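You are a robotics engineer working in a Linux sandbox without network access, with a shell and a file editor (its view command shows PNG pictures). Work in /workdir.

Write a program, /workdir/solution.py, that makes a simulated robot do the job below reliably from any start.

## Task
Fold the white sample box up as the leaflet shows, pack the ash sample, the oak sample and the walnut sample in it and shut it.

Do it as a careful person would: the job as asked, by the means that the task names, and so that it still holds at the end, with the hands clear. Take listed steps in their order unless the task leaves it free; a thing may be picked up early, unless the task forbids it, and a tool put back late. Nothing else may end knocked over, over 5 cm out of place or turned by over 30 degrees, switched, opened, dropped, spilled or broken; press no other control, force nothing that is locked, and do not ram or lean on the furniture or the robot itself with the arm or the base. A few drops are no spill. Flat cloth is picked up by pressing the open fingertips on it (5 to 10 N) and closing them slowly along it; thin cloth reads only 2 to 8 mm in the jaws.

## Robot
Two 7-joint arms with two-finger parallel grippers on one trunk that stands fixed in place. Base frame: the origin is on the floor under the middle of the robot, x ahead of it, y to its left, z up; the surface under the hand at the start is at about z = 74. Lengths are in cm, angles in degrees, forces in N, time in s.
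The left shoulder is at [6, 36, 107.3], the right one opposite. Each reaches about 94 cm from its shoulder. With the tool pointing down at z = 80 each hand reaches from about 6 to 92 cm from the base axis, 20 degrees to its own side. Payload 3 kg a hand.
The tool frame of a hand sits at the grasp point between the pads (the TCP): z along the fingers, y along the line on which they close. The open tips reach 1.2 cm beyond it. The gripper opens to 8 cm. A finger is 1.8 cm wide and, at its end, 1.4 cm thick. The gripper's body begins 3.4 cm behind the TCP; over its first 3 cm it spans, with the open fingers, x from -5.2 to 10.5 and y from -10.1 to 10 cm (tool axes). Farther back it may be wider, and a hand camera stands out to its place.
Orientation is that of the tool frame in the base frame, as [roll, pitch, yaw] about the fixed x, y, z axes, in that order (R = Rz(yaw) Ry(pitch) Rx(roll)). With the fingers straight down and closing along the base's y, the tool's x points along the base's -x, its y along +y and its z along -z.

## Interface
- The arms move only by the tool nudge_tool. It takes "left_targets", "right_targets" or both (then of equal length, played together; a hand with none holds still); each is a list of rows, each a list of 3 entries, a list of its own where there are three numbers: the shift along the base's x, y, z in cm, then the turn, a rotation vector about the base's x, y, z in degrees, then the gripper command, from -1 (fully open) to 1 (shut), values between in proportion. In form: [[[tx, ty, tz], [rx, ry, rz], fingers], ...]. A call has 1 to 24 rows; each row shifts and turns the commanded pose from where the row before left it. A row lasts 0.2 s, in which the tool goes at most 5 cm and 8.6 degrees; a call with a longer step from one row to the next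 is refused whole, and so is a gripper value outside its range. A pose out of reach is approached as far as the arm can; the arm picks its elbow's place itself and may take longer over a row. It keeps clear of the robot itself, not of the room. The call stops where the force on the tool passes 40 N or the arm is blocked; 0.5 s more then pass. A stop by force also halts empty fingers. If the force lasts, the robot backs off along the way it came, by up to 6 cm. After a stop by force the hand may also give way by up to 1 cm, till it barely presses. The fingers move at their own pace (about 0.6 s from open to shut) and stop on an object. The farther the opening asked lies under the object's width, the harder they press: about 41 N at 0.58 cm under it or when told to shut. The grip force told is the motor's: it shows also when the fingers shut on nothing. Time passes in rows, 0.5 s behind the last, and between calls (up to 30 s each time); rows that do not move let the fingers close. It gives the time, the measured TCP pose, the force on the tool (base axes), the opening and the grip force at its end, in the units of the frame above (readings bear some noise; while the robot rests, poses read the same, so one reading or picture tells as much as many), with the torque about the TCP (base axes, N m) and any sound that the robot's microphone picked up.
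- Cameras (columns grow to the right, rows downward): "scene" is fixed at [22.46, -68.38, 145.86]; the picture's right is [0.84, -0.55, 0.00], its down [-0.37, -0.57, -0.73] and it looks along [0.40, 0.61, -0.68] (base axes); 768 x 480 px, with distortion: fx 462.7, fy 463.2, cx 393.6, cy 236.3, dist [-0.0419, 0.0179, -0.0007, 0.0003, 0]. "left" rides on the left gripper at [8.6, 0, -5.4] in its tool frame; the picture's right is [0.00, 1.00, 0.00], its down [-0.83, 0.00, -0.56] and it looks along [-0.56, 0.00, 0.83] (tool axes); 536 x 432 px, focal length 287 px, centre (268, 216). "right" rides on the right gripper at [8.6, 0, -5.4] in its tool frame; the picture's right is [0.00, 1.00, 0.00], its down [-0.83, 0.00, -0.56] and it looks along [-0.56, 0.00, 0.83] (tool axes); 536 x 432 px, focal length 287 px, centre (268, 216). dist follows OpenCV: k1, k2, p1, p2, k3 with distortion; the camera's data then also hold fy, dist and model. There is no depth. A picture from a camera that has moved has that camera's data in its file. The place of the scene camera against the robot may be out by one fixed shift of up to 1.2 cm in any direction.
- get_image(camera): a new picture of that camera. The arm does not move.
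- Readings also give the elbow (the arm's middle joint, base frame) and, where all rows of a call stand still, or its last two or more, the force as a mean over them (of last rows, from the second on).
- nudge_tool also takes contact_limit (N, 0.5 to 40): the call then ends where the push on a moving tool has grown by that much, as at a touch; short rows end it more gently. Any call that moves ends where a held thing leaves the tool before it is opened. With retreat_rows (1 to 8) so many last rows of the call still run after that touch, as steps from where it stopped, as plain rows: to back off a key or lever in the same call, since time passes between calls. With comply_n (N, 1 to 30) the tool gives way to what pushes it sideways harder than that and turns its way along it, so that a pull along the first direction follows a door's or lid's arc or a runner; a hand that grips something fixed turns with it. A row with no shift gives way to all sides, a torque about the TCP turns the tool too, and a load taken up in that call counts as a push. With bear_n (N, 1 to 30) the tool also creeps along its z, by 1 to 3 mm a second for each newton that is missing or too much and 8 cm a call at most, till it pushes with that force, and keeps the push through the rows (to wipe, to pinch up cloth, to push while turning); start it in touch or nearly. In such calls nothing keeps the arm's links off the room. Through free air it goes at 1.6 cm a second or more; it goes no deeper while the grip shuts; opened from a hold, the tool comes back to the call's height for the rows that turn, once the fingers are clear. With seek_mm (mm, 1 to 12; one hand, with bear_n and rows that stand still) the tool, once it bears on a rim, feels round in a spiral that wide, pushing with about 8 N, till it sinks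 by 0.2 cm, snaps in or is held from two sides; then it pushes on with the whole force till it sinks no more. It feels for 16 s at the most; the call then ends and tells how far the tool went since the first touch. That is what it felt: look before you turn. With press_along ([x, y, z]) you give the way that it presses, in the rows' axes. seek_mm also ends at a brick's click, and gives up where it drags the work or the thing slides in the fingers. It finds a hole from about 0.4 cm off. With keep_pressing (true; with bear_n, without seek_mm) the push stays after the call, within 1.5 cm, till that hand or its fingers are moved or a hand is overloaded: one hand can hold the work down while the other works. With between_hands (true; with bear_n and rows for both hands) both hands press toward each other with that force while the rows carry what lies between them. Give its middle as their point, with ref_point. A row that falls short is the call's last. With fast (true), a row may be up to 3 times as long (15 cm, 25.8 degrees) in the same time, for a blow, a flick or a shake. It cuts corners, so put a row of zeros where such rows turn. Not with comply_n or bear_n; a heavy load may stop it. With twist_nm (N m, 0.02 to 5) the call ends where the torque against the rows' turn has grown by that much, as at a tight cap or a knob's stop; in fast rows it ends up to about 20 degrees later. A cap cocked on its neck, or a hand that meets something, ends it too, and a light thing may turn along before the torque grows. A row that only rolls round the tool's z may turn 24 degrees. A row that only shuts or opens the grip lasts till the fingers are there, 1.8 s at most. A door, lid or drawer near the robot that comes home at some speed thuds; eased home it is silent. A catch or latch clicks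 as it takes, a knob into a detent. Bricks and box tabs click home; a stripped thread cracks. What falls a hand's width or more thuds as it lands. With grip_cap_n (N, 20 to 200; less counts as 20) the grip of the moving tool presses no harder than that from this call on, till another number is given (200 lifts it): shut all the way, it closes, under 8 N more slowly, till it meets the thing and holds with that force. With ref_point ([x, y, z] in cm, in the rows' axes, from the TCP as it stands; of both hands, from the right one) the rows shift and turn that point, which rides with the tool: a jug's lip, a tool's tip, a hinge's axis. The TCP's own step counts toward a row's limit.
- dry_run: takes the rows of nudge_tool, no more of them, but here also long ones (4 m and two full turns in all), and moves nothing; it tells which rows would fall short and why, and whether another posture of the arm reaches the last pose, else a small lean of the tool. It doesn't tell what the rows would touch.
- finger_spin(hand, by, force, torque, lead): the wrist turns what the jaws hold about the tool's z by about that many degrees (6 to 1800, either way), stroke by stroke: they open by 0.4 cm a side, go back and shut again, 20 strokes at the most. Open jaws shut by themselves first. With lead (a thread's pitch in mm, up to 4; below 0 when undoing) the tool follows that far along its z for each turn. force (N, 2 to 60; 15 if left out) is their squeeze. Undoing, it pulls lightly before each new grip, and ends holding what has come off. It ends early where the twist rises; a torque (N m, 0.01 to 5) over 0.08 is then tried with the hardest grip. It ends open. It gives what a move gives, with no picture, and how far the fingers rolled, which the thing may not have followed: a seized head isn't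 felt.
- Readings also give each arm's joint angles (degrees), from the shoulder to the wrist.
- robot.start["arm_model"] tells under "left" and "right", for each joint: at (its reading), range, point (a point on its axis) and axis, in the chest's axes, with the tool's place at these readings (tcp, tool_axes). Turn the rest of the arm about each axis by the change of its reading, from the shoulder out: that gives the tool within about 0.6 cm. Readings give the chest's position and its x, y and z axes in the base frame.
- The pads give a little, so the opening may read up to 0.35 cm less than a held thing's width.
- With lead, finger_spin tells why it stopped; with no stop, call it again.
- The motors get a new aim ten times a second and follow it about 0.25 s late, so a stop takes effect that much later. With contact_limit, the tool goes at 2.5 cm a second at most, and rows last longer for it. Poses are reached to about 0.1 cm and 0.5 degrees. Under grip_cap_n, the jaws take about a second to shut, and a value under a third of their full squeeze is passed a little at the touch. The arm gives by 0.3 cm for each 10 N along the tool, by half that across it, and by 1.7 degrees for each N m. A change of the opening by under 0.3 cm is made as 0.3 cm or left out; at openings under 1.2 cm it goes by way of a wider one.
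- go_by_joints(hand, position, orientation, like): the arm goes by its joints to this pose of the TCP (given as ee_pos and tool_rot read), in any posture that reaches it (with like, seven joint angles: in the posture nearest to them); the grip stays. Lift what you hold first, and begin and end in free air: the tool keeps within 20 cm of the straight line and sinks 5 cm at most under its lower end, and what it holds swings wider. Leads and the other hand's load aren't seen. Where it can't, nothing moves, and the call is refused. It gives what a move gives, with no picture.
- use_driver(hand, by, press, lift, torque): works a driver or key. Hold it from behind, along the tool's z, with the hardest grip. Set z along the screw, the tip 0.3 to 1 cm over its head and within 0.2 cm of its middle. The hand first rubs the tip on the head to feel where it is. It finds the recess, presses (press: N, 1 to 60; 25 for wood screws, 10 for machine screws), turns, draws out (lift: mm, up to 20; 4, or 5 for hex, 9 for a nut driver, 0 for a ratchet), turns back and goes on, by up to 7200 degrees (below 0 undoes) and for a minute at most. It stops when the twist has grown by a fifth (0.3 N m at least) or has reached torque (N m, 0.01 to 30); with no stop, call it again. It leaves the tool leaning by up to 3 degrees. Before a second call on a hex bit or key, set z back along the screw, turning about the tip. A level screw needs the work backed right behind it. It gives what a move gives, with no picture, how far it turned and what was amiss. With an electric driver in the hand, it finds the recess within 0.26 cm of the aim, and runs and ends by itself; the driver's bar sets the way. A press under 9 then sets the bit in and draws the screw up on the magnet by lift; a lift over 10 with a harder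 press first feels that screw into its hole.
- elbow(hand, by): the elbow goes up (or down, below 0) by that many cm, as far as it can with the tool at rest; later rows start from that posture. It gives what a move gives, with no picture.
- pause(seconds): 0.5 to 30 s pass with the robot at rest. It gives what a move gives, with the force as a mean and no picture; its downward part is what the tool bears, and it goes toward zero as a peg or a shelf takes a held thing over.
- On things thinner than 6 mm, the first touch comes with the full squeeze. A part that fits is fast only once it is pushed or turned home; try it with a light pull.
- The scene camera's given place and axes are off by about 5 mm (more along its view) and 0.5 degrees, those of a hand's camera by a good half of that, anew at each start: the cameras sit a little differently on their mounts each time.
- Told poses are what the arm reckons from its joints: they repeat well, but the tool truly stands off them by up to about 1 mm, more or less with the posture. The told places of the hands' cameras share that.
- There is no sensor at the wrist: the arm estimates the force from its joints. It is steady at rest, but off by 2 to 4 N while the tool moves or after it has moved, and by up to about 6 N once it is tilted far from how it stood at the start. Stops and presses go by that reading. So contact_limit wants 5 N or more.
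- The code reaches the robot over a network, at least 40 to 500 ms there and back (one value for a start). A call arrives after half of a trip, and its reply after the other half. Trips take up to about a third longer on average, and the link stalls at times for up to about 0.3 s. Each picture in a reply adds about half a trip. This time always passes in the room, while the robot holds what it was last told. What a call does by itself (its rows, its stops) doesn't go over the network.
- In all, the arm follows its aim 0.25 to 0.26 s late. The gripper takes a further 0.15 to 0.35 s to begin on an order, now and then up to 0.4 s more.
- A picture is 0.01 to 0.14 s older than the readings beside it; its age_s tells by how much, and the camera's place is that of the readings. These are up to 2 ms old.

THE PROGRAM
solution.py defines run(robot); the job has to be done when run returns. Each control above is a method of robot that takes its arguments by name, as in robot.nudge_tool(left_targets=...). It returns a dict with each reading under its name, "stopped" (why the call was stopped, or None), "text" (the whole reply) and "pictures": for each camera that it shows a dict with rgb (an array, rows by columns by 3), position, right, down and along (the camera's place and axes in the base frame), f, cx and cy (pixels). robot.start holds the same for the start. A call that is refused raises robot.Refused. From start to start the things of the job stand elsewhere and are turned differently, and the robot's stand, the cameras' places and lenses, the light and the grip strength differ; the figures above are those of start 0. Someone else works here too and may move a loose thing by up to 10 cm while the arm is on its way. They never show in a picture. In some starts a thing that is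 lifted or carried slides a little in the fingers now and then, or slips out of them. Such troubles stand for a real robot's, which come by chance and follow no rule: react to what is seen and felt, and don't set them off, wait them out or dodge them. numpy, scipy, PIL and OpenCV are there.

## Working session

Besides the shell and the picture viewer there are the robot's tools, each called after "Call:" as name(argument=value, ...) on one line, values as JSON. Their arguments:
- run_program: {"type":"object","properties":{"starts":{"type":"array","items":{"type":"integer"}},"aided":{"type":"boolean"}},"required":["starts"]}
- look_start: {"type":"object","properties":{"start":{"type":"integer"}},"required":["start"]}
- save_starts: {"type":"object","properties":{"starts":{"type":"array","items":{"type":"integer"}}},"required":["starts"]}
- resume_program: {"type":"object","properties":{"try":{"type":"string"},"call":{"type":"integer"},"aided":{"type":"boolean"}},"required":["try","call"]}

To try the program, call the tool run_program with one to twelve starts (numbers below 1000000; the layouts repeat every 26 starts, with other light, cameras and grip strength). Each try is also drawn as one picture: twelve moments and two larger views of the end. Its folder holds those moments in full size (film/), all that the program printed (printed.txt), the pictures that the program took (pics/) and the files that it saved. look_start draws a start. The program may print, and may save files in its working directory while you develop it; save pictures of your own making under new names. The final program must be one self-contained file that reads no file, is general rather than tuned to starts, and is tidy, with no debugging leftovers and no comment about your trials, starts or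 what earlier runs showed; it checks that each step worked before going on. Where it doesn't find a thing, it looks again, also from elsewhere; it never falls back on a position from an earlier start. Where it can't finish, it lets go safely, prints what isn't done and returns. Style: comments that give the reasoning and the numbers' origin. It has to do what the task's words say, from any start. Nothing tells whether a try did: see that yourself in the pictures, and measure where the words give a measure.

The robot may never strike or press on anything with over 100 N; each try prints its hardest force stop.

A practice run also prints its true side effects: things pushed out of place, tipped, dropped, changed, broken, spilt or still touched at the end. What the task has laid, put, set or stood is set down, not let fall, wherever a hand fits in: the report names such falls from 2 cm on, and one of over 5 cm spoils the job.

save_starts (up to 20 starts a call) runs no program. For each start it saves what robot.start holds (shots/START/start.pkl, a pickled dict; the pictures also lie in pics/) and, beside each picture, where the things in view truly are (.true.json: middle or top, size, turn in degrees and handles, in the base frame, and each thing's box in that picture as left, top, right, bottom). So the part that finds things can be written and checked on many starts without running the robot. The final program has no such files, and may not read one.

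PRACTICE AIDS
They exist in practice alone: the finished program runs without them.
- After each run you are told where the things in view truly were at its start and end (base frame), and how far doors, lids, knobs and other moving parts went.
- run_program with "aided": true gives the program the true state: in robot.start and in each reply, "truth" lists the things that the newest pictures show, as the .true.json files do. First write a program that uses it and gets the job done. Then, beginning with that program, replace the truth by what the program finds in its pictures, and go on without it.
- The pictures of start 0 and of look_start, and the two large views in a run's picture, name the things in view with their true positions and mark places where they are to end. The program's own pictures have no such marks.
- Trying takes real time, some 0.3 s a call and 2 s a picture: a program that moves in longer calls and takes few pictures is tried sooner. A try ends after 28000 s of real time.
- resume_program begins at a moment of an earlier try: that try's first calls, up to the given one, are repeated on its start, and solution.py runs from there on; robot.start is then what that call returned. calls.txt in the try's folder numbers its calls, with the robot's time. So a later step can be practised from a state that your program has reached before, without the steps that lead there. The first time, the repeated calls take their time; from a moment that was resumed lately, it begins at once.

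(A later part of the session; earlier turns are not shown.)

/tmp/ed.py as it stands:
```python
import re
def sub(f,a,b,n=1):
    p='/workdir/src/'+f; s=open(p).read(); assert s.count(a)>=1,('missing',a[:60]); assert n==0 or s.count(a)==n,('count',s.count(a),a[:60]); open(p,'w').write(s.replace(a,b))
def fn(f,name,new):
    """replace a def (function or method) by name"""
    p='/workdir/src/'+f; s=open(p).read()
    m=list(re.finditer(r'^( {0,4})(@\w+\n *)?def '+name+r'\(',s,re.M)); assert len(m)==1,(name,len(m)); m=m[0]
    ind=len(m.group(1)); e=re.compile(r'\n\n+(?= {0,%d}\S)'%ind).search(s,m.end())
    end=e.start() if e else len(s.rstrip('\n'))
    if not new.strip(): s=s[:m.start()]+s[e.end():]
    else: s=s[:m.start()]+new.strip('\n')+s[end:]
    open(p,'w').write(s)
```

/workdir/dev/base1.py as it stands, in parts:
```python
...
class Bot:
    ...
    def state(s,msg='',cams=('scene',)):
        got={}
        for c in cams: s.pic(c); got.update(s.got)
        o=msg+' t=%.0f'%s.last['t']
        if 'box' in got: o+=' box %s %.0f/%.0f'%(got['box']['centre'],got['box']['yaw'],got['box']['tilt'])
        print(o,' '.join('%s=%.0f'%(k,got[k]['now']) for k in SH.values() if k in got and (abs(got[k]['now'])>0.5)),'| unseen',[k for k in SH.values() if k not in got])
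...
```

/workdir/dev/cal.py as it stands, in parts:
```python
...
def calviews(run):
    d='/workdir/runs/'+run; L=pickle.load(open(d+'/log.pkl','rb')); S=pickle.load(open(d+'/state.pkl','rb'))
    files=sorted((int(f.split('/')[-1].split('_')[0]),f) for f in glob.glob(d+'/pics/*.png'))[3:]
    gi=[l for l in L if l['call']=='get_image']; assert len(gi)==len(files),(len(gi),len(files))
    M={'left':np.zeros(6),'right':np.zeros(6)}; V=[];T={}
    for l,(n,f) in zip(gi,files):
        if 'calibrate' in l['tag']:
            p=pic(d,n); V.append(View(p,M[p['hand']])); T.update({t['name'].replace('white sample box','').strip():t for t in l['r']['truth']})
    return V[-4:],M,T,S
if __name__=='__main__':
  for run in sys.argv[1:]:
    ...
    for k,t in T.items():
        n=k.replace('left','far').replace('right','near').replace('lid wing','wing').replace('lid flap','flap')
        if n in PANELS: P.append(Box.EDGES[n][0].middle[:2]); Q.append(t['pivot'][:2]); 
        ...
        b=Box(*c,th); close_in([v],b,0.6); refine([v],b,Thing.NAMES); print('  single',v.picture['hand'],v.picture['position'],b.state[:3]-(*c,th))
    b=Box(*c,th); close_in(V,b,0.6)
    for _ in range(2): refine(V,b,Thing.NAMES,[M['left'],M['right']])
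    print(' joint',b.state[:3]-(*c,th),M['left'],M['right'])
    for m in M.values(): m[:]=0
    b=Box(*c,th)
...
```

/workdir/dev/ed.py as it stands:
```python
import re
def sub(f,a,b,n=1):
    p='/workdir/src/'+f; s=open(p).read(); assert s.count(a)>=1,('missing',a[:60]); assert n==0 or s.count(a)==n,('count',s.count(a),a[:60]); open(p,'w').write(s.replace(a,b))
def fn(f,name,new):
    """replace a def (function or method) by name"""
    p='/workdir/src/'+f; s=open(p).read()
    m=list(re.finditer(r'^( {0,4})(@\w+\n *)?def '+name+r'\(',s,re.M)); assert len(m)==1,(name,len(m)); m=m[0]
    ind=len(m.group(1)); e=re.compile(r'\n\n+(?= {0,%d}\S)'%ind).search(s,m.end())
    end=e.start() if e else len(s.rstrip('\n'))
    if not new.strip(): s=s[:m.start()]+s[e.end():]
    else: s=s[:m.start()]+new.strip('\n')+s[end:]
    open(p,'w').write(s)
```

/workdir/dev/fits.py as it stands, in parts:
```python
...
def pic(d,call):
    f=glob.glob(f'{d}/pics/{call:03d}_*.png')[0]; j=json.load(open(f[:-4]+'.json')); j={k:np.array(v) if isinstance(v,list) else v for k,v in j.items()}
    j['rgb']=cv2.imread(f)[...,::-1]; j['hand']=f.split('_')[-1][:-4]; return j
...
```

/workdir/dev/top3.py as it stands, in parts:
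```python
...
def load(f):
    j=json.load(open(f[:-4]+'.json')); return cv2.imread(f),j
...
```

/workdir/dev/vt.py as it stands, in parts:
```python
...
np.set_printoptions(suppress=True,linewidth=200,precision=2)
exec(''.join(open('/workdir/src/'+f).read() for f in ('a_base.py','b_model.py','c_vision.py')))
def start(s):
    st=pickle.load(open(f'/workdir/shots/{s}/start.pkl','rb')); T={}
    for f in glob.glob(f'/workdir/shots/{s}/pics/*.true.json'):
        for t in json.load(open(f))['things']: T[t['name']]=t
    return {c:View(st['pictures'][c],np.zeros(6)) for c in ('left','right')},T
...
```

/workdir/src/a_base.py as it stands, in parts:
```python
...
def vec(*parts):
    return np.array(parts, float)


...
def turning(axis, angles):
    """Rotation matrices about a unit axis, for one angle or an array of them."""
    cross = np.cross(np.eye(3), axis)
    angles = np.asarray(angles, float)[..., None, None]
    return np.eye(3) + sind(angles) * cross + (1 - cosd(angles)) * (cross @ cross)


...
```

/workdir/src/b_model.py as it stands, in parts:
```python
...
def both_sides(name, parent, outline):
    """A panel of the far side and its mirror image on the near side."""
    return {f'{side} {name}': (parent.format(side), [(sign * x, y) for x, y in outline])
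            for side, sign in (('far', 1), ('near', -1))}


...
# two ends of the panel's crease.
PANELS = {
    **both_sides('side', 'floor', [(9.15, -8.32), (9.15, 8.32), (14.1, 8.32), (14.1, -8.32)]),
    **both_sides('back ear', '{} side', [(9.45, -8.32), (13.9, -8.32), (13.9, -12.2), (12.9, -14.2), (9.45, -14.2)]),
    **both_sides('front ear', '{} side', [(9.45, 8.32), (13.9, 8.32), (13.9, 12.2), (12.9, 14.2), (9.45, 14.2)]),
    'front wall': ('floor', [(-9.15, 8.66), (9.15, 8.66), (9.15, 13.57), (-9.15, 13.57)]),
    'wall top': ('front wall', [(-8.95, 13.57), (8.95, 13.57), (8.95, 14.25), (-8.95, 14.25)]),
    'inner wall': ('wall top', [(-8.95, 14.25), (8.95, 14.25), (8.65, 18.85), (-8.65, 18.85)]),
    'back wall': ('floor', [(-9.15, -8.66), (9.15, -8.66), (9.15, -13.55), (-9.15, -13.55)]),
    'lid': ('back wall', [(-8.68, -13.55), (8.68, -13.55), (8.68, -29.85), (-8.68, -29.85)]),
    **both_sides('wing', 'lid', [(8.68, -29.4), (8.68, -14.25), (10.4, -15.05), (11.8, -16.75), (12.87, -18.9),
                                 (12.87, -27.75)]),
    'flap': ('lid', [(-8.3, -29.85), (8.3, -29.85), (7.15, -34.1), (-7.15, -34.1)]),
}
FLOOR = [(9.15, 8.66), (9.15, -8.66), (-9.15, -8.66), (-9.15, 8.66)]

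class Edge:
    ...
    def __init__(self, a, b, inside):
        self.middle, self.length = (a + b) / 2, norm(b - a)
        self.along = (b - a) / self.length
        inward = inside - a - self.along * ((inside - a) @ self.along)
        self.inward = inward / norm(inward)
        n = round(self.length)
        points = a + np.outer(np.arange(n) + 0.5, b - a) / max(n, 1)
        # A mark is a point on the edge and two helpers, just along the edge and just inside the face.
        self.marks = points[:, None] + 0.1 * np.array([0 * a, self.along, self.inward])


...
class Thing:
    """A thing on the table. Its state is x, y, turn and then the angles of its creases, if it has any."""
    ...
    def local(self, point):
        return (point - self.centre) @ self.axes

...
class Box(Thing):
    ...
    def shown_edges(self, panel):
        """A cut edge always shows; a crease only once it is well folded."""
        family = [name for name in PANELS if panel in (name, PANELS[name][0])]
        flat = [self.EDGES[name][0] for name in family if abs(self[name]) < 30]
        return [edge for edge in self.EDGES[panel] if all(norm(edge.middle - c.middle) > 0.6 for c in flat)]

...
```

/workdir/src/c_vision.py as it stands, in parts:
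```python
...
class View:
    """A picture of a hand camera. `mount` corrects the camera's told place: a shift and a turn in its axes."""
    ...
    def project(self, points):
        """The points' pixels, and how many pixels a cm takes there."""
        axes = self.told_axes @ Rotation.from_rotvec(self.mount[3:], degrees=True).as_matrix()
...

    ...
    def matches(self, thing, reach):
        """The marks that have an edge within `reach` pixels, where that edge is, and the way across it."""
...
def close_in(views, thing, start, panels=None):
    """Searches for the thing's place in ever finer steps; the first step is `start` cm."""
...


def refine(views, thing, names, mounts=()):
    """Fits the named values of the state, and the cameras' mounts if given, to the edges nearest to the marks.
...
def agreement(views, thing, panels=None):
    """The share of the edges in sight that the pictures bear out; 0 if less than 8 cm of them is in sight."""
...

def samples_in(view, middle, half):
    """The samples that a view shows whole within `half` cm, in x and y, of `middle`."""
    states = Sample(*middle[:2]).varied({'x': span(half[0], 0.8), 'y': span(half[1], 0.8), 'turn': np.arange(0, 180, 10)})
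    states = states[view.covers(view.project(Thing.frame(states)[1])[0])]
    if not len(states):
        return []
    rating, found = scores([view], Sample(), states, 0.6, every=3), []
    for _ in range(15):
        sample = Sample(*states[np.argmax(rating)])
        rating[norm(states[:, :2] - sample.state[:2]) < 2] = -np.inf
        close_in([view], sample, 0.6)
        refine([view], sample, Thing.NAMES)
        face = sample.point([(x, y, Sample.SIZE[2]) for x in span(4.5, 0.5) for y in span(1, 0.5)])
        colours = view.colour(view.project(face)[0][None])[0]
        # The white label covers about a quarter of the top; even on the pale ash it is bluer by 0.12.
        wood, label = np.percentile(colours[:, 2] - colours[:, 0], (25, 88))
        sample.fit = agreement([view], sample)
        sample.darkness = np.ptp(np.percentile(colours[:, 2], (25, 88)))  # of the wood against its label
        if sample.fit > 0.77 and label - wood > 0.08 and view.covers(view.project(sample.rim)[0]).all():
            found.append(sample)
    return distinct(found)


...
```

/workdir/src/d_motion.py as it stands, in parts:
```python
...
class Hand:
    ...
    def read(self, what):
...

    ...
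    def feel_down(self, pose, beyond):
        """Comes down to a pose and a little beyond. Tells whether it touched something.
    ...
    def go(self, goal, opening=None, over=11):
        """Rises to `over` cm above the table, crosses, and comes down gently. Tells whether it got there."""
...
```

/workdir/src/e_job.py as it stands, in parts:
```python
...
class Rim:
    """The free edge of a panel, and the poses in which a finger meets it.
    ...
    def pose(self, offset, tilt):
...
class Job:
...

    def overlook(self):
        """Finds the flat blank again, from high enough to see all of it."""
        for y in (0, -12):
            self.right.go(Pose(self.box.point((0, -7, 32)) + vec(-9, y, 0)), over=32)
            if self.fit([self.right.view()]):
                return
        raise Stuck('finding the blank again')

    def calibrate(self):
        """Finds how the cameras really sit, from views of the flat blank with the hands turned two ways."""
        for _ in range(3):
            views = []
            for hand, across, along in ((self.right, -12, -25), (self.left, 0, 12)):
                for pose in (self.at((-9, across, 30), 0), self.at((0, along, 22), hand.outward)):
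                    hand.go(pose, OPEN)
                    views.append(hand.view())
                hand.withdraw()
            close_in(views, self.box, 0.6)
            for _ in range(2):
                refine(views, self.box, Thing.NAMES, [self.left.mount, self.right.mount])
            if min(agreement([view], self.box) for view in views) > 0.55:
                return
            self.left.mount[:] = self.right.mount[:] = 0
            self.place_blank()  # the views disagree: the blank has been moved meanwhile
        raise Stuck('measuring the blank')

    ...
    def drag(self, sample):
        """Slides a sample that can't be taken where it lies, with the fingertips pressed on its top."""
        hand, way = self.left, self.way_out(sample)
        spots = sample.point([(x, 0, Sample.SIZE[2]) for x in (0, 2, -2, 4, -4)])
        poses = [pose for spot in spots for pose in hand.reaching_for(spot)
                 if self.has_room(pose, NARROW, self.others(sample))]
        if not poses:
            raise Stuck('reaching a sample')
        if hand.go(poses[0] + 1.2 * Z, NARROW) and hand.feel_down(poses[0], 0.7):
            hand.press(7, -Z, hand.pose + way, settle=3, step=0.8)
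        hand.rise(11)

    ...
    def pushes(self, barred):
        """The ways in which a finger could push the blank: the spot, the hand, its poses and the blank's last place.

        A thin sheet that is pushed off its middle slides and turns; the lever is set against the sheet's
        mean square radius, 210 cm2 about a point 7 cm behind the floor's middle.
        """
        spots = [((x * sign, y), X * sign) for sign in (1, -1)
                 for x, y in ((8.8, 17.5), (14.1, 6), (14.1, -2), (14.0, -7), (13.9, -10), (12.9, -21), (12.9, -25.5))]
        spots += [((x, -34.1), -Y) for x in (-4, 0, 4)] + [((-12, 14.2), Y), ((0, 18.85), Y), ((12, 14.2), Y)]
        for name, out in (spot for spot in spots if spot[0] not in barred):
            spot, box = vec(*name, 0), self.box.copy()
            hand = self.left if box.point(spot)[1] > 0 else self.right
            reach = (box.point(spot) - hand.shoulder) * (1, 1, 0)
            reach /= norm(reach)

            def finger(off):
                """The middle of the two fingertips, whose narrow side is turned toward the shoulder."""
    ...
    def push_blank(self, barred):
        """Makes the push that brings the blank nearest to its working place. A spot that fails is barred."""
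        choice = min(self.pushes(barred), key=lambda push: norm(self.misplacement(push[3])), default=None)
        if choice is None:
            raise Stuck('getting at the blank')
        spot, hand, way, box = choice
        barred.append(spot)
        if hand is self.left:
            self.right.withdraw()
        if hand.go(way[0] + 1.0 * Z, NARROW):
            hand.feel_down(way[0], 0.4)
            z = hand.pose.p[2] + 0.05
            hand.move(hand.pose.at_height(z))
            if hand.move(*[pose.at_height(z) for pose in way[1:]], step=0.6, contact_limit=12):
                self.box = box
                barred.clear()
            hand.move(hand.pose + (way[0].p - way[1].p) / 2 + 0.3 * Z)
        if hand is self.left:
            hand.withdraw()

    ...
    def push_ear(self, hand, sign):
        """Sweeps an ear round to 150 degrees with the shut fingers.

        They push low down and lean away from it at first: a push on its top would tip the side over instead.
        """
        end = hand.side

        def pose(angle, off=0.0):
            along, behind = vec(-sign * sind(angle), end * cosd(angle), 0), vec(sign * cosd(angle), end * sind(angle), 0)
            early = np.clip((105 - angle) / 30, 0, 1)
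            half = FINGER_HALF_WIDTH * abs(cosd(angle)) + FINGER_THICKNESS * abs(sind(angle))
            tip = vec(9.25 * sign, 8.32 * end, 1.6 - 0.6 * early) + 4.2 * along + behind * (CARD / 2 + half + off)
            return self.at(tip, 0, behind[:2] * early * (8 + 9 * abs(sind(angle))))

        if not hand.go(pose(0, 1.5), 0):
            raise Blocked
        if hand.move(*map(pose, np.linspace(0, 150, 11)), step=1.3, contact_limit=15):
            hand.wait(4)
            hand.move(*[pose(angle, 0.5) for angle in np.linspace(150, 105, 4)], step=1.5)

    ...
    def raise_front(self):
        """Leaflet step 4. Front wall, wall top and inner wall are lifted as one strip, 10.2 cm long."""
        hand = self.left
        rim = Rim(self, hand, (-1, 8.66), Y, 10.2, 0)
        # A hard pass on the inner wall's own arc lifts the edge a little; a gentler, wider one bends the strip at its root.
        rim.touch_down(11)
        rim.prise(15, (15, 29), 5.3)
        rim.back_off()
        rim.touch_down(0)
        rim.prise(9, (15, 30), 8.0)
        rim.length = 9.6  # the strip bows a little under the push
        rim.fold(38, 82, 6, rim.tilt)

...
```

View /workdir/v/a.png

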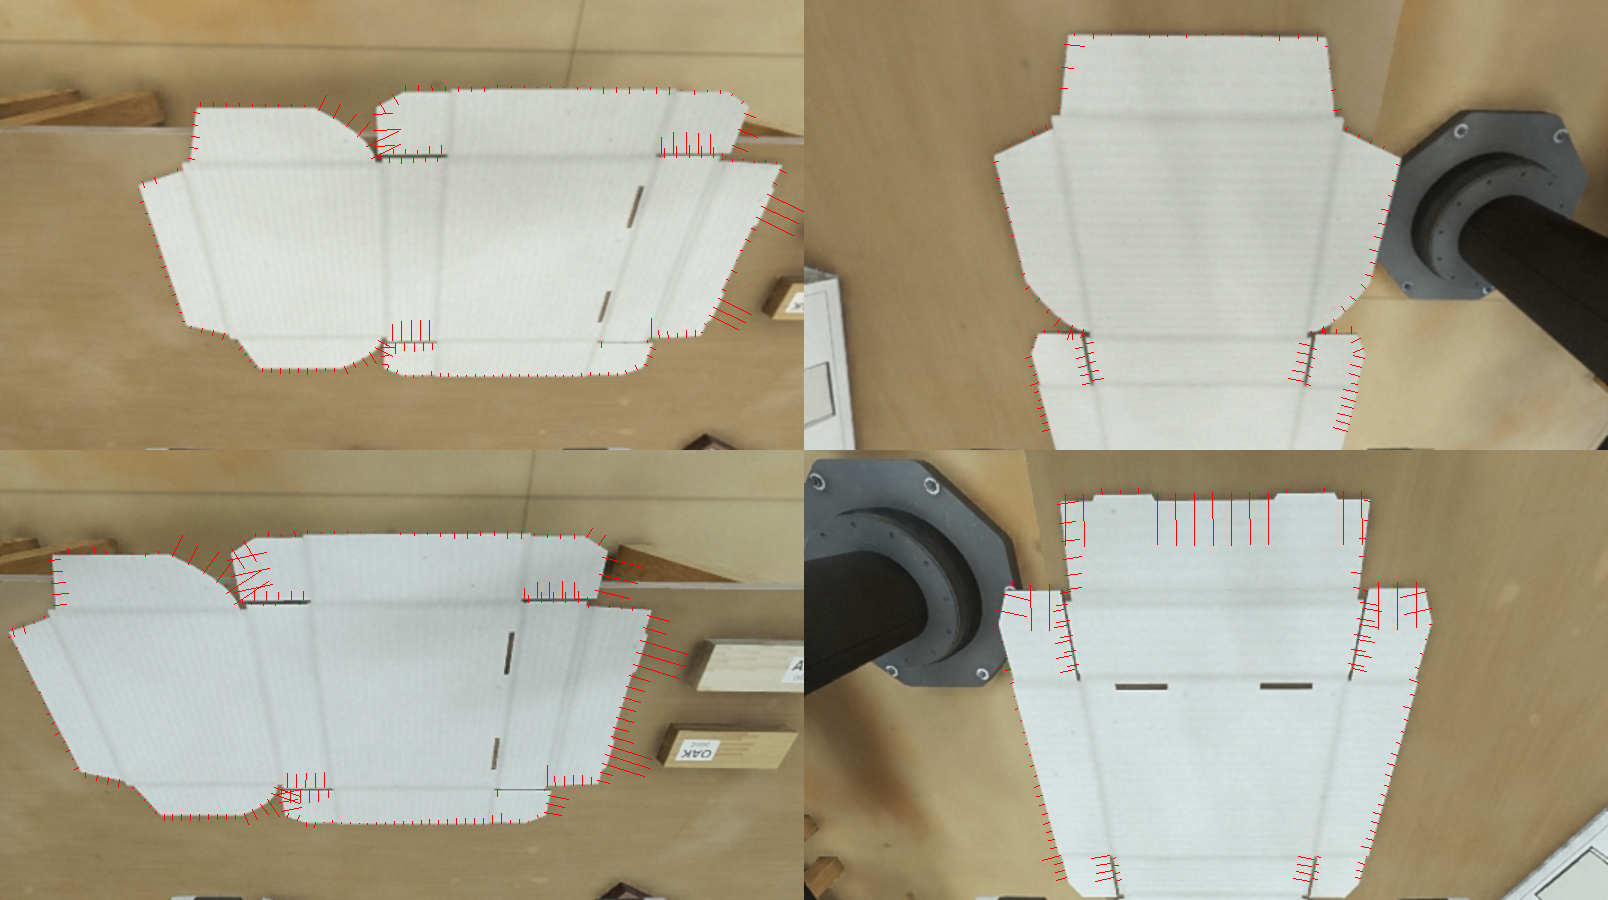

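```bash
cd /workdir && cat > dev/dims.py <<'EOF'
exec(open('/workdir/dev/cal.py').read().split("if __name__")[0])
def truepose(T):
    P=[];Q=[]
    for k,t in T.items():
        n=k.replace('white sample box','').strip().replace('left','far').replace('right','near').replace('lid wing','wing').replace('lid flap','flap')
        if n in PANELS: P.append(Box.EDGES[n][0].middle[:2]); Q.append(t['pivot'][:2])
    if len(P)<6: return None
    P=np.array(P);Q=np.array(Q); H=(P-P.mean(0)).T@(Q-Q.mean(0)); th=math.degrees(math.atan2(H[0,1]-H[1,0],H[0,0]+H[1,1])); c=Q.mean(0)-turning(Z,th)[:2,:2]@P.mean(0)
    return Box(*c,th)
def gather(runs):
    D=[]
    for run in runs:
        d='/workdir/runs/'+run; L=pickle.load(open(d+'/log.pkl','rb'))
        files=sorted((int(f.split('/')[-1].split('_')[0]),f) for f in glob.glob(d+'/pics/*.png'))[3:]
        gi=[l for l in L if l['call']=='get_image']; M={'left':np.zeros(6),'right':np.zeros(6)}; V=[]
        for l,(n,f) in zip(gi,files):
            if 'fold_' in l['tag']: break
            if 'scene' in f or not any(k in l['tag'] for k in ('survey','calibrate','overlook')): continue
            b=truepose({t['name']:t for t in l['r']['truth']})
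            if b is not None: p=pic(d,n); V.append((View(p,M[p['hand']]),b))
        D.append((run,M,V if len(V)<12 else V[:8]+V[-4:]))
    return D
if __name__=='__main__':
  D=gather(['041_start0','043_start18','043_start1','040_start8'])
  # marks with edge ids
  b=Box(); ids=[];ts=[]
  for panel in Box.EDGES:
    for e in b.shown_edges(panel):
        for i in range(len(e.marks)): ids.append((panel.replace('far ','').replace('near ',''),abs(round(e.middle[0],1)),round(e.middle[1],1)))
  ids_=sorted(set(ids)); eid=np.array([ids_.index(i) for i in ids]); loc=b.marks(b.state[None],vec(0,0,200))[0]
  tab=(loc[:,0,1]>18.7)&(abs(loc[:,0,0])>3.0)&(abs(loc[:,0,0])<7.2)
  n=len(ids_)
  def proj(v,pts,fs,k1):
    px,sc=v.project(pts); u=(px-(268,216))/287.3; u=u*fs*(1+k1*np.sum(u*u,-1,keepdims=True)); return u*287.3+(268,216)
  for free in (0,1):
    x=np.zeros(n+2+12*len(D))
    def setm(x):
        for j,(_,M,_) in enumerate(D): M['left'][:]=x[n+2+12*j:][:6]; M['right'][:]=x[n+8+12*j:][:6]
    for reach in (7,5,4,4):
        setm(x); ms=[[v.matches(b,reach) for v,b in V] for _,_,V in D]; mk=[[b.marks(b.state[None],v.eye)[0] for v,b in V] for _,_,V in D]
        def res(x):
            setm(x); o=[x[:n]/1.0,x[n:n+2]/(0.1 if free else 1e-5),x[n+2:]/0.3]
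            for (_,_,V),m,k in zip(D,ms,mk):
                for (v,b),(good,found,across),marks in zip(V,m,k):
                    w=~tab[good]; g=good[w]; pts=marks[g,0]-10*(marks[g,2]-marks[g,0])*x[eid[g],None]
                    o.append(np.sum((proj(v,pts,1+x[n],x[n+1])-found[w])*across[w],1)/0.5)
            return np.concatenate(o)
        s=optimize.least_squares(res,x,loss='cauchy',max_nfev=6,x_scale=np.r_[np.full(n,.1),.01,.01,np.full(12*len(D),.3)]); x=s.x
    print('lens',x[n:n+2]*100,'cost',s.cost,len(s.fun),'mad',np.median(abs(s.fun))*0.5)
    print('; '.join('%s %.2f'%(i,v) for i,v in zip(ids_,x)))
    for r,M,V in D: print(r,len(V),M['left'],M['right'])
EOF
time python3 dev/dims.py
```

```text
lens [ 0. -0.] cost 817.8880592283067 5802 mad 0.1715134861164362
('back ear', np.float64(9.4), np.float64(-11.3)) -0.09; ('back ear', np.float64(11.2), np.float64(-14.2)) -0.13; ('back ear', np.float64(13.4), np.float64(-13.2)) -0.03; ('back ear', np.float64(13.9), np.float64(-10.3)) 0.07; ('back wall', np.float64(9.2), np.float64(-11.1)) -0.02; ('flap', np.float64(0.0), np.float64(-34.1)) -0.02; ('flap', np.float64(7.7), np.float64(-32.0)) 0.01; ('front ear', np.float64(9.4), np.float64(11.3)) -0.14; ('front ear', np.float64(11.2), np.float64(14.2)) 0.29; ('front ear', np.float64(13.4), np.float64(13.2)) 0.16; ('front ear', np.float64(13.9), np.float64(10.3)) 0.08; ('front wall', np.float64(9.2), np.float64(11.1)) 0.10; ('inner wall', np.float64(0.0), np.float64(18.8)) 0.29; ('inner wall', np.float64(8.8), np.float64(16.6)) 0.04; ('side', np.float64(14.1), np.float64(0.0)) 0.06; ('wall top', np.float64(9.0), np.float64(13.9)) -0.02; ('wing', np.float64(9.5), np.float64(-14.6)) 0.21; ('wing', np.float64(10.8), np.float64(-28.6)) -0.02; ('wing', np.float64(11.1),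 np.float64(-15.9)) 0.14; ('wing', np.float64(12.3), np.float64(-17.8)) 0.11; ('wing', np.float64(12.9), np.float64(-23.3)) 0.03
041_start0 12 [ 0.19  0.18  0.12  0.32 -0.62 -0.3 ] [ 0.2   0.17 -0.29  0.19  0.1  -0.39]
043_start18 12 [ 0.03  0.54  0.23  0.19 -0.56 -0.03] [ 0.29  0.26 -0.1   0.29  0.51  0.01]
043_start1 12 [-0.07  0.55 -0.27  0.42  0.18  0.18] [ 0.12  0.1  -0.06 -0.14  0.44 -0.02]
040_start8 3 [ 0.29 -0.28 -0.4  -0.44 -0.48  0.17] [-0.07  0.03 -0.01  0.3   0.24 -0.06]
lens [ 0.46 -0.21] cost 790.2546244994924 5810 mad 0.16725087419832857
('back ear', np.float64(9.4), np.float64(-11.3)) -0.09; ('back ear', np.float64(11.2), np.float64(-14.2)) -0.14; ('back ear', np.float64(13.4), np.float64(-13.2)) -0.04; ('back ear', np.float64(13.9), np.float64(-10.3)) 0.07; ('back wall', np.float64(9.2), np.float64(-11.1)) -0.02; ('flap', np.float64(0.0), np.float64(-34.1)) -0.04; ('flap', np.float64(7.7), np.float64(-32.0)) 0.01; ('front ear', np.float64(9.4), np.float64(11.3)) -0.15; ('front ear', np.float64(11.2), np.float64(14.2)) 0.28; ('front ear', np.float64(13.4), np.float64(13.2)) 0.16; ('front ear', np.float64(13.9), np.float64(10.3)) 0.08; ('front wall', np.float64(9.2), np.float64(11.1)) 0.10; ('inner wall', np.float64(0.0), np.float64(18.8)) 0.28; ('inner wall', np.float64(8.8), np.float64(16.6)) 0.05; ('side', np.float64(14.1), np.float64(0.0)) 0.06; ('wall top', np.float64(9.0), np.float64(13.9)) -0.03; ('wing', np.float64(9.5), np.float64(-14.6)) 0.22; ('wing', np.float64(10.8), np.float64(-28.6)) -0.04; ('wing', np.float64(11.1), np.float64(-15.9)) 0.15; ('wing', np.float64(12.3), np.float64(-17.8)) 0.11; ('wing', np.float64(12.9), np.float64(-23.3)) 0.03
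041_start0 12 [ 0.17  0.18 -0.02  0.31 -0.59 -0.3 ] [ 0.2   0.09 -0.41  0.08  0.1  -0.4 ]
043_start18 12 [ 0.01  0.47  0.09  0.09 -0.53 -0.01] [ 0.3   0.17 -0.23  0.18  0.5   0.02]
043_start1 12 [-0.07  0.42 -0.37  0.28  0.14  0.15] [ 0.13  0.03 -0.19 -0.24  0.45 -0.04]
040_start8 3 [ 0.07 -0.12 -0.57 -0.21 -0.21  0.17] [-0.06 -0.06 -0.13  0.18  0.23 -0.05]
real	0m10.926s
user	0m14.569s
sys	0m0.229s
```

```bash
cd /workdir && python3 - <<'EOF'
import sys
exec(open('/workdir/dev/dims.py').read().split("if __name__")[0])
from collections import defaultdict
A=defaultdict(list)
for s in range(26):
    _,T=start(s); b=truepose(T)
    if b is None: continue
    for k,t in T.items():
        if 'box' in k:
            A[k].append(np.r_[b.local(np.array(t['centre'])),b.local(np.array(t['pivot'])) if 'pivot' in t else [0,0,0],t.get('size',[0,0,0])])
for k,v in sorted(A.items()): print(k[16:].ljust(16),len(v),np.mean(v,0))
print(T['white sample box inner wall'])
EOF
```

```text
Traceback (most recent call last):
  File "<stdin>", line 2, in <module>
  File "<string>", line 1
    exec(open('/workdir/dev/cal.py').read().split("
                                                  ^
SyntaxError: unterminated string literal (detected at line 1)
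```

```bash
cd /workdir && sed -i "1s/.*/exec(open('\/workdir\/dev\/cal.py').read().split('if __'+'name__')[0])/" dev/dims.py && python3 - <<'EOF'
import sys
exec(open('/workdir/dev/dims.py').read().split("if __name")[0])
from collections import defaultdict
A=defaultdict(list)
for s in range(26):
    _,T=start(s); b=truepose(T)
    if b is None: continue
    for k,t in T.items():
        if 'box' in k:
            A[k].append(np.r_[b.local(np.array(t['centre'])),b.local(np.array(t['pivot'])) if 'pivot' in t else [0,0,0],t.get('size',[0,0,0])])
for k,v in sorted(A.items()): print(k[16:].ljust(16),len(v),np.mean(v,0))
print(T['white sample box inner wall'])
EOF
```

```text
Traceback (most recent call last):
  File "<stdin>", line 10, in <module>
KeyError: 'centre'
```

```bash
cd /workdir && python3 - <<'EOF'
import sys
exec(open('/workdir/dev/dims.py').read().split("if __name")[0])
from collections import defaultdict
A=defaultdict(list)
for s in range(26):
    _,T=start(s); b=truepose(T)
    if b is None: continue
    for k,t in T.items():
        if 'box' in k and 'centre' in t:
            A[k].append(np.r_[b.local(np.array(t['centre'])),b.local(np.array(t['pivot'])) if 'pivot' in t else [0,0,0],t.get('size',[0,0,0])])
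for k,v in sorted(A.items()): print(k[16:].ljust(16),len(v),np.mean(v,0))
print(T['white sample box inner wall'])
EOF
```

```text
                 26 [ 0.01 -0.01  0.1   0.    0.    0.   18.3  17.3   0.3 ]
 back wall       26 [  0.   -11.13   0.1    0.01  -8.67   0.1    0.     0.     0.  ]
 front wall      24 [-0.   11.12  0.1  -0.    8.65  0.1   0.    0.    0.  ]
 inner wall      16 [-0.   16.65  0.1  -0.01 14.23  0.1   0.    0.    0.  ]
 left back ear   24 [ 11.6  -11.08   0.1   11.67  -8.32   0.1    0.     0.     0.  ]
 left front ear  5 [11.59 11.23  0.1  11.66  8.33  0.1   0.    0.    0.  ]
 left lid wing   12 [ 10.58 -22.06   0.1    8.69 -21.75   0.1    0.     0.     0.  ]
 left side       20 [11.64  0.01  0.1   9.15 -0.01  0.1   0.    0.    0.  ]
 lid             24 [  0.   -21.74   0.1    0.   -13.57   0.1    0.     0.     0.  ]
 lid flap        9 [ -0.01 -31.89   0.1    0.   -29.87   0.1    0.     0.     0.  ]
 right back ear  26 [-11.58 -11.08   0.1  -11.66  -8.33   0.1    0.     0.     0.  ]
 right front ear 24 [-11.6   11.24   0.1  -11.68   8.31   0.1    0.     0.     0.  ]
 right lid wing  25 [-10.59 -22.06   0.1   -8.7  -21.75   0.1    0.     0.     0.  ]
 right side      26 [-11.62  -0.01   0.1   -9.15  -0.01   0.1    0.     0.     0.  ]
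 wall top        20 [ 0.   13.91  0.1   0.   13.55  0.1   0.    0.    0.  ]Traceback (most recent call last):
  File "<stdin>", line 12, in <module>
KeyError: 'white sample box inner wall'
```

```bash
cd /workdir && python3 - <<'EOF'
exec(open('dev/ed.py').read())
s=open('src/b_model.py').read()
a=s.index('PANELS = {'); b=s.index('FLOOR = ')
s=s[:a]+'''PANELS = {
    **both_sides('side', 'floor', [(9.15, -8.32), (9.15, 8.32), (14.15, 8.32), (14.15, -8.32)]),
    **both_sides('back ear', '{} side', [(9.55, -8.32), (13.97, -8.32), (13.97, -12), (12.93, -14.07), (9.55, -14.07)]),
    **both_sides('front ear', '{} side', [(9.55, 8.32), (13.97, 8.32), (13.97, 12.4), (12.93, 14.48), (9.55, 14.48)]),
    'front wall': ('floor', [(-9.25, 8.66), (9.25, 8.66), (9.25, 13.56), (-9.25, 13.56)]),
    'wall top': ('front wall', [(-8.95, 13.56), (8.95, 13.56), (8.95, 14.24), (-8.95, 14.24)]),
    'inner wall': ('wall top', [(-8.98, 14.24), (8.98, 14.24), (8.68, 19.12), (-8.68, 19.12)]),
    'back wall': ('floor', [(-9.15, -8.66), (9.15, -8.66), (9.15, -13.56), (-9.15, -13.56)]),
    'lid': ('back wall', [(-8.69, -13.56), (8.69, -13.56), (8.69, -29.86), (-8.69, -29.86)]),
    **both_sides('wing', 'lid', [(8.69, -29.4), (8.69, -14.05), (10.5, -14.88), (11.9, -16.68), (12.9, -18.75),
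                                 (12.9, -27.73)]),
    'flap': ('lid', [(-8.3, -29.86), (8.3, -29.86), (7.15, -34.08), (-7.15, -34.08)]),
}
'''+s[b:]
open('src/b_model.py','w').write(s)
sub('b_model.py','''        points = a + np.outer(np.arange(n) + 0.5, b - a) / max(n, 1)
''','''        points = a + np.outer(np.arange(n) + 0.5, b - a) / max(n, 1)
        points = points[(points[:, 1] < 19) | (np.abs(np.abs(points[:, 0]) - 5.1) > 2)]  # not across the two tabs
''')
sub('e_job.py','''            z = hand.pose.p[2] + 0.05
''','''            z = max(hand.read('ee_pos')[2], way[0].p[2]) + 0.07  # just clear of the table, also if it began beside it
''')
sub('e_job.py','hand.feel_down(poses[0], 0.7)','hand.feel_down(poses[0], 0.9)')
sub('e_job.py','hand.go(pose(0, 1.5), 0)','hand.go(pose(0, 2.8), 0)')
sub('e_job.py','rim = Rim(self, hand, (-1, 8.66), Y, 10.2, 0)','rim = Rim(self, hand, (-1, 8.66), Y, 10.45, 0)')
sub('e_job.py','(0, 18.85), Y)','(0, 19.1), Y)')
sub('e_job.py','((-12, 14.2), Y)','((-12, 14.5), Y)'); sub('e_job.py','((12, 14.2), Y)','((12, 14.5), Y)')
EOF
python3 dev/cal.py 041_start0 043_start18; python3 dev/dims.py | head -6 | sed 's/np.float64//g' | cut -c1-900
```

```text
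041_start0 [59.2, -3.5, 74.2] 180.0
 truth [59.22 -3.47] -0.49137023290643006 resid [0.11 0.05]
  single right [ 41.43 -15.23 110.61] [ 0.15 -0.18 -0.39]
  single right [ 58.89 -37.04 102.64] [ 0.34  0.2  -0.26]
  single left [ 41.51  -3.01 110.56] [0.01 0.61 0.03]
  single left [ 59.42  17.26 102.62] [ 0.21 -0.06  0.05]
 joint [-0.19  0.06  0.56] [-0.36 -0.02  0.05  0.27 -0.07 -0.61] [ 0.05  0.17 -0.29  0.28  0.43 -0.85]
 fixed [ 0.29 -0.06  0.14  0.02 -0.78 -0.31] [ 0.23 -0.04 -0.3  -0.06  0.04 -0.37]
   res px mean -0.05 rms 0.35 196
   res px mean 0.11 rms 0.35 115
   res px mean -0.12 rms 0.74 198
   res px mean 0.14 rms 0.51 113
043_start18 [64.5, -0.4, 74.2] -179.0
 truth [64.53 -0.41] 0.9169233827916037 resid [0.12 0.06]
  single right [ 47.08 -13.15 110.54] [ 0.03 -0.67 -0.21]
  single right [ 64.92 -34.53 102.65] [ 0.71 -0.07 -0.32]
  single left [ 46.62  -1.22 110.53] [-0.49  0.54  0.1 ]
  single left [ 64.06  19.53 102.66] [0.34 0.01 0.22]
 joint [-0.28 -0.14  1.18] [-0.83  0.12  0.06 -0.1   0.39 -0.97] [ 0.    0.05 -0.15  0.03  0.97 -1.08]
 fixed [ 0.08  0.45  0.25  0.07 -0.63 -0.14] [ 0.3   0.34 -0.07  0.36  0.5  -0.07]
   res px mean 0.04 rms 0.28 190
   res px mean -0.04 rms 0.28 114
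   res px mean 0.02 rms 0.32 190
   res px mean 0.23 rms 0.79 107
lens [ 0.62 -0.  ] cost 810.8908989675164 5814 mad 0.16083445081680203
('back ear', (9.6), (-11.2)) 0.00; ('back ear', (11.2), (-14.1)) -0.02; ('back ear', (13.4), (-13.0)) -0.00; ('back ear', (14.0), (-10.2)) 0.01; ('back wall', (9.2), (-11.1)) -0.02; ('flap', (0.0), (-34.1)) -0.03; ('flap', (7.7), (-32.0)) 0.01; ('front ear', (9.6), (11.4)) -0.04; ('front ear', (11.2), (14.5)) 0.01; ('front ear', (13.4), (13.4)) 0.01; ('front ear', (14.0), (10.4)) 0.01; ('front wall', (9.2), (11.1)) -0.00; ('inner wall', (0.0), (19.1)) 0.01; ('inner wall', (8.8), (16.7)) 0.01; ('side', (14.2), (0.0)) 0.02; ('wall top', (9.0), (13.9)) -0.04; ('wing', (9.6), (-14.5)) 0.03; ('wing', (10.8), (-28.6)) -0.04; ('wing', (11.2), (-15.8)) 0.00; ('wing', (12.4), (-17.7)) 0.01; ('wing', (12.9), (-23.2)) 0.01
041_start0 12 [ 0.19  0.16 -0.1   0.27 -0.64 -0.28] [ 0.2   0.09 -0.5   0.08  0.09 -0.38]
043_start18 12 [ 0.02  0.45  0.01  0.05 -0.55 -0.01] [ 0.29  0.17 -0.32  0.16  0.5   0.03]
043_start1 12 [-0.03  0.38 -0.42  0.22  0.06  0.17] [ 0.12  0.03 -0.28 -0.25  0.44 -0.03]
040_start8 3 [ 0.12 -0.2  -0.66 -0.27 -0.26  0.08] [-0.07 -0.07 -0.22  0.15  0.23 -0.04]
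```

```bash
cd /workdir && python3 - <<'EOF'
exec(open('dev/ed.py').read())
sub('c_vision.py','''def samples_in(view, middle, half):''','''def calibrate(views, box, mounts):
    """Fits the cameras' mounts to views of the flat blank, taken with the hands turned two ways.

    Such views say little about the turn, so that is taken as the mean of what they show one by one.
    """
    copies = [box.copy() for _ in views]
    for view, copy in zip(views, copies):
        close_in([view], copy, 0.6)
        refine([view], copy, Thing.NAMES)
    box.state = np.mean([copy.state for copy in copies], 0)
    for _ in range(2):
        refine(views, box, ['x', 'y'], mounts)


def samples_in(view, middle, half):''')
sub('e_job.py','''            close_in(views, self.box, 0.6)
            for _ in range(2):
                refine(views, self.box, Thing.NAMES, [self.left.mount, self.right.mount])
''','''            calibrate(views, self.box, [self.left.mount, self.right.mount])
''')
s=open('dev/cal.py').read()
s=s.replace('''    b=Box(*c,th); close_in(V,b,0.6)
    for _ in range(2): refine(V,b,Thing.NAMES,[M['left'],M['right']])
''','''    b=Box(*c+(0.3,-0.5),th); calibrate(V,b,[M['left'],M['right']]); print(' ag',[round(agreement([v],b),2) for v in V])
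''')
s=s[:s.index("    for m in M.values(): m[:]=0")]
open('dev/cal.py','w').write(s)
EOF
python3 dev/cal.py 041_start0 043_start18 | grep -v single
```

```text
041_start0 [59.2, -3.5, 74.2] 180.0
 truth [59.22 -3.47] -0.49137023290643006 resid [0.11 0.05]
 ag [np.float64(0.95), np.float64(0.99), np.float64(0.96), np.float64(0.99)]
 joint [-0.1   0.05 -0.14] [ 0.13 -0.1   0.09  0.08 -0.69 -0.12] [ 0.5   0.25 -0.31  0.43 -0.17 -0.38]
043_start18 [64.5, -0.4, 74.2] -179.0
 truth [64.53 -0.41] 0.9169233827916037 resid [0.12 0.06]
 ag [np.float64(0.92), np.float64(1.0), np.float64(0.93), np.float64(0.79)]
 joint [ 0.03  0.01 -0.05] [ 0.16  0.49  0.27  0.09 -0.7  -0.11] [ 0.28  0.32 -0.06  0.32  0.5  -0.01]
```

```bash
cd /workdir; python3 src/mk.py dev cheat=1
```

```text
(no output)
```

Call:
run_program(starts=[1,18], aided=true)

```text
start 1: the program ran to its end; ended at 934 s after 510 calls; force stops 0; side effects: none; picture: runs/044_start1/film.png
truly, at the start (base frame, cm): white sample box middle [66.2, -1.2, 74.1], turned 133.0 degrees; ash sample middle [46.1, 34.1, 74.8], turned -84.0 degrees; white sample box inside top [66.1, -1.3, 74.3], turned 133.0 degrees; oak sample middle [53.5, 22.4, 74.8], turned -17.0 degrees; walnut sample middle [83.2, 24.0, 74.8], turned 80.0 degrees; white sample box right lid wing middle [42.9, -8.4, 74.1], turned to 0.0 degrees (shut 90.0, open 0.0); white sample box right back ear middle [50.2, -0.2, 74.1], turned to 0.0 degrees (shut 90.0, open 0.0); white sample box lid middle [50.3, -16.0, 74.1], turned to 0.0 degrees (shut 90.0, open 0.0); white sample box back wall middle [58.1, -8.8, 74.1], turned to -0.0 degrees (shut 90.0, open 0.0); white sample box lid flap middle [42.9, -22.9, 74.1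], turned to 0.0 degrees (shut 90.0, open 0.0); white sample box right side middle [58.3, 7.3, 74.1], turned to 0.0 degrees (shut 90.0, open 0.0); white sample box left lid wing middle [57.3, -24.0, 74.1], turned to 0.0 degrees (shut 90.0, open 0.0); white sample box right front ear middle [66.6, 14.9, 74.1], turned to -0.0 degrees (shut 90.0, open 0.0); white sample box left back ear middle [66.0, -17.3, 74.1], turned to 0.0 degrees (shut 90.0, open 0.0); white sample box left side middle [74.2, -9.7, 74.1], turned to 0.0 degrees (shut 90.0, open 0.0); white sample box front wall middle [74.4, 6.4, 74.1], turned to -0.0 degrees (shut 90.0, open 0.0)
truly, at the end (base frame, cm): white sample box middle [57.0, -4.2, 74.2], turned -180.0 degrees; ash sample middle [46.1, 34.1, 74.8], turned -84.0 degrees; white sample box inside top [57.0, -4.4, 74.3], turned -180.0 degrees; oak sample middle [55.7, 23.1, 74.8], turned 0.0 degrees; walnut sample middle [65.3, 25.9, 74.8], turned 67.0 degrees; white sample box right lid wing middle [46.5, -26.3, 74.2], turned to 0.1 degrees (shut 90.0, open 0.0); white sample box lid flap middle [57.2, -36.1, 74.2], turned to 0.0 degrees (shut 90.0, open 0.0); white sample box lid middle [57.1, -25.9, 74.1], turned to 0.1 degrees (shut 90.0, open 0.0); white sample box right back ear middle [50.3, -12.8, 76.9], turned to 85.9 degrees (shut 90.0, open 0.0); white sample box back wall middle [57.0, -15.3, 74.2], turned to -0.1 degrees (shut 90.0, open 0.0); white sample box left lid wing middle [67.7, -26.2, 74.2], turned to 0.1 degrees (shut 90.0, open 0.0); white sample box inner wall middle [56.8, 12.5, 74.2], turned to -0.0 degrees (shut 90.0, open 0.0); white sample box left back ear middle [64.1, -12.7, 77.2], turned to 85.4 degrees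 (shut 90.0, open 0.0); white sample box wall top middle [56.9, 9.7, 74.2], turned to -0.0 degrees (shut 90.0, open 0.0); white sample box right side middle [47.5, -4.3, 76.6], turned to 83.7 degrees (shut 90.0, open 0.0); white sample box right front ear middle [50.4, 4.3, 76.9], turned to 86.1 degrees (shut 90.0, open 0.0)
truly, parts that move: white sample box right lid wing turns from 90 (shut) to 0 (open) degrees: 0 at the start, 0 to 0.2 on the way, 0.1 at the end; white sample box right back ear turns from 90 (shut) to 0 (open) degrees: 0 at the start, -8.4 to 149.7 on the way, 85.9 at the end; white sample box lid turns from 90 (shut) to 0 (open) degrees: 0 at the start, 0 to 0.1 on the way, 0.1 at the end; white sample box back wall turns from 90 (shut) to 0 (open) degrees: -0 at the start, -0.5 to -0 on the way, -0.1 at the end; white sample box lid flap turns from 90 (shut) to 0 (open) degrees: 0 at the start, 0 to 0.1 on the way, 0 at the end; white sample box right side turns from 90 (shut) to 0 (open) degrees: 0 at the start, -0.1 to 140 on the way, 83.7 at the end; white sample box left lid wing turns from 90 (shut) to 0 (open) degrees: 0 at the start, 0 to 0.1 on the way, 0.1 at the end; white sample box right front ear turns from 90 (shut) to 0 (open) degrees: -0 at the start, -8.1 to 149.8 on the way, 86.1 at the end
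Gave up at: folding the front wall. Not done: fold front, fold lid rims, raise back, pack, shut

start 18: the program ran to its end; ended at 950 s after 446 calls; force stops 0; side effects: none; picture: runs/044_start18/film.png
truly, at the start (base frame, cm): white sample box middle [70.2, -5.5, 74.1], turned -163.0 degrees; ash sample middle [62.6, 22.2, 74.8], turned 89.0 degrees; white sample box inside top [70.3, -5.6, 74.3], turned -163.0 degrees; oak sample middle [70.3, 26.2, 74.8], turned -90.0 degrees; walnut sample middle [92.1, 29.4, 74.8], turned -119.0 degrees; white sample box right side middle [59.1, -8.9, 74.1], turned to 0.0 degrees (shut 90.0, open 0.0); white sample box inner wall middle [65.3, 10.5, 74.1], turned to -0.0 degrees (shut 90.0, open 0.0); white sample box right front ear middle [55.8, 1.8, 74.1], turned to -0.0 degrees (shut 90.0, open 0.0); white sample box wall top middle [66.1, 7.8, 74.1], turned to -0.0 degrees (shut 90.0, open 0.0); white sample box right back ear middle [62.4, -19.5, 74.1], turned to 0.0 degrees (shut 90.0, open 0.0); white sample box front wall middle [66.9, 5.2, 74.1], turned to -0.0 degrees (shut 90.0, open 0.0); white sample box back wall middle [73.5, -16.1, 74.1], turned to -0.0 degrees (shut 90.0, open 0.0); white sample box right lid wing middle [66.6, -29.7, 74.1], turned to 0.0 degrees (shut 90.0, open 0.0); white sample box left front ear middle [77.9, 8.7, 74.1], turned to -0.0 degrees (shut 90.0, open 0.0)
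truly, at the end (base frame, cm): white sample box middle [65.6, -0.2, 74.2], turned 179.0 degrees; ash sample middle [59.9, 29.3, 74.8], turned 90.0 degrees; white sample box inside top [65.6, -0.4, 74.3], turned 179.0 degrees; oak sample middle [68.0, 29.2, 74.8], turned -90.0 degrees; walnut sample middle [92.1, 29.4, 74.8], turned -119.0 degrees; white sample box right lid wing middle [54.8, -22.1, 74.2], turned to 0.1 degrees (shut 90.0, open 0.0); white sample box lid flap middle [65.3, -32.1, 74.2], turned to 0.0 degrees (shut 90.0, open 0.0); white sample box lid middle [65.4, -21.9, 74.1], turned to 0.0 degrees (shut 90.0, open 0.0); white sample box right back ear middle [58.8, -8.7, 76.9], turned to 85.5 degrees (shut 90.0, open 0.0); white sample box inner wall middle [65.7, 16.5, 74.2], turned to -0.0 degrees (shut 90.0, open 0.0); white sample box right front ear middle [59.1, 8.3, 76.9], turned to 87.7 degrees (shut 90.0, open 0.0); white sample box wall top middle [65.7, 13.7, 74.2], turned to 0.0 degrees (shut 90.0, open 0.0); white sample box back wall middle [65.5, -11.3, 74.2], turned to -0.0 degrees (shut 90.0, open 0.0); white sample box front wall middle [65.7, 10.9, 74.2], turned to 0.0 degrees (shut 90.0, open 0.0); white sample box left lid wing middle [76.0, -22.4, 74.2], turned to 0.1 degrees (shut 90.0, open 0.0); white sample box right side middle [56.1, -0.1, 76.6], turned to 83.4 degrees (shut 90.0, open 0.0)
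truly, parts that move: white sample box right side turns from 90 (shut) to 0 (open) degrees: 0 at the start, 0 to 139.4 on the way, 83.4 at the end; white sample box inner wall turns from 90 (shut) to 0 (open) degrees: -0 at the start, -0 to 13.5 on the way, -0 at the end; white sample box right front ear turns from 90 (shut) to 0 (open) degrees: -0 at the start, -6.9 to 151.6 on the way, 87.7 at the end; white sample box wall top turns from 90 (shut) to 0 (open) degrees: -0 at the start, -0.2 to 13.9 on the way, 0 at the end; white sample box right back ear turns from 90 (shut) to 0 (open) degrees: 0 at the start, -7.1 to 147.9 on the way, 85.5 at the end; white sample box front wall turns from 90 (shut) to 0 (open) degrees: -0 at the start, -0.2 to 3.6 on the way, 0 at the end; white sample box back wall turns from 90 (shut) to 0 (open) degrees: -0 at the start, -0.4 to -0 on the way, -0 at the end; white sample box right lid wing turns from 90 (shut) to 0 (open) degrees: 0 at the start, 0 to 0.2 on the way, 0.1 at the end
Gave up at: folding the front wall. Not done: fold front, fold lid rims, raise back, pack, shut
```

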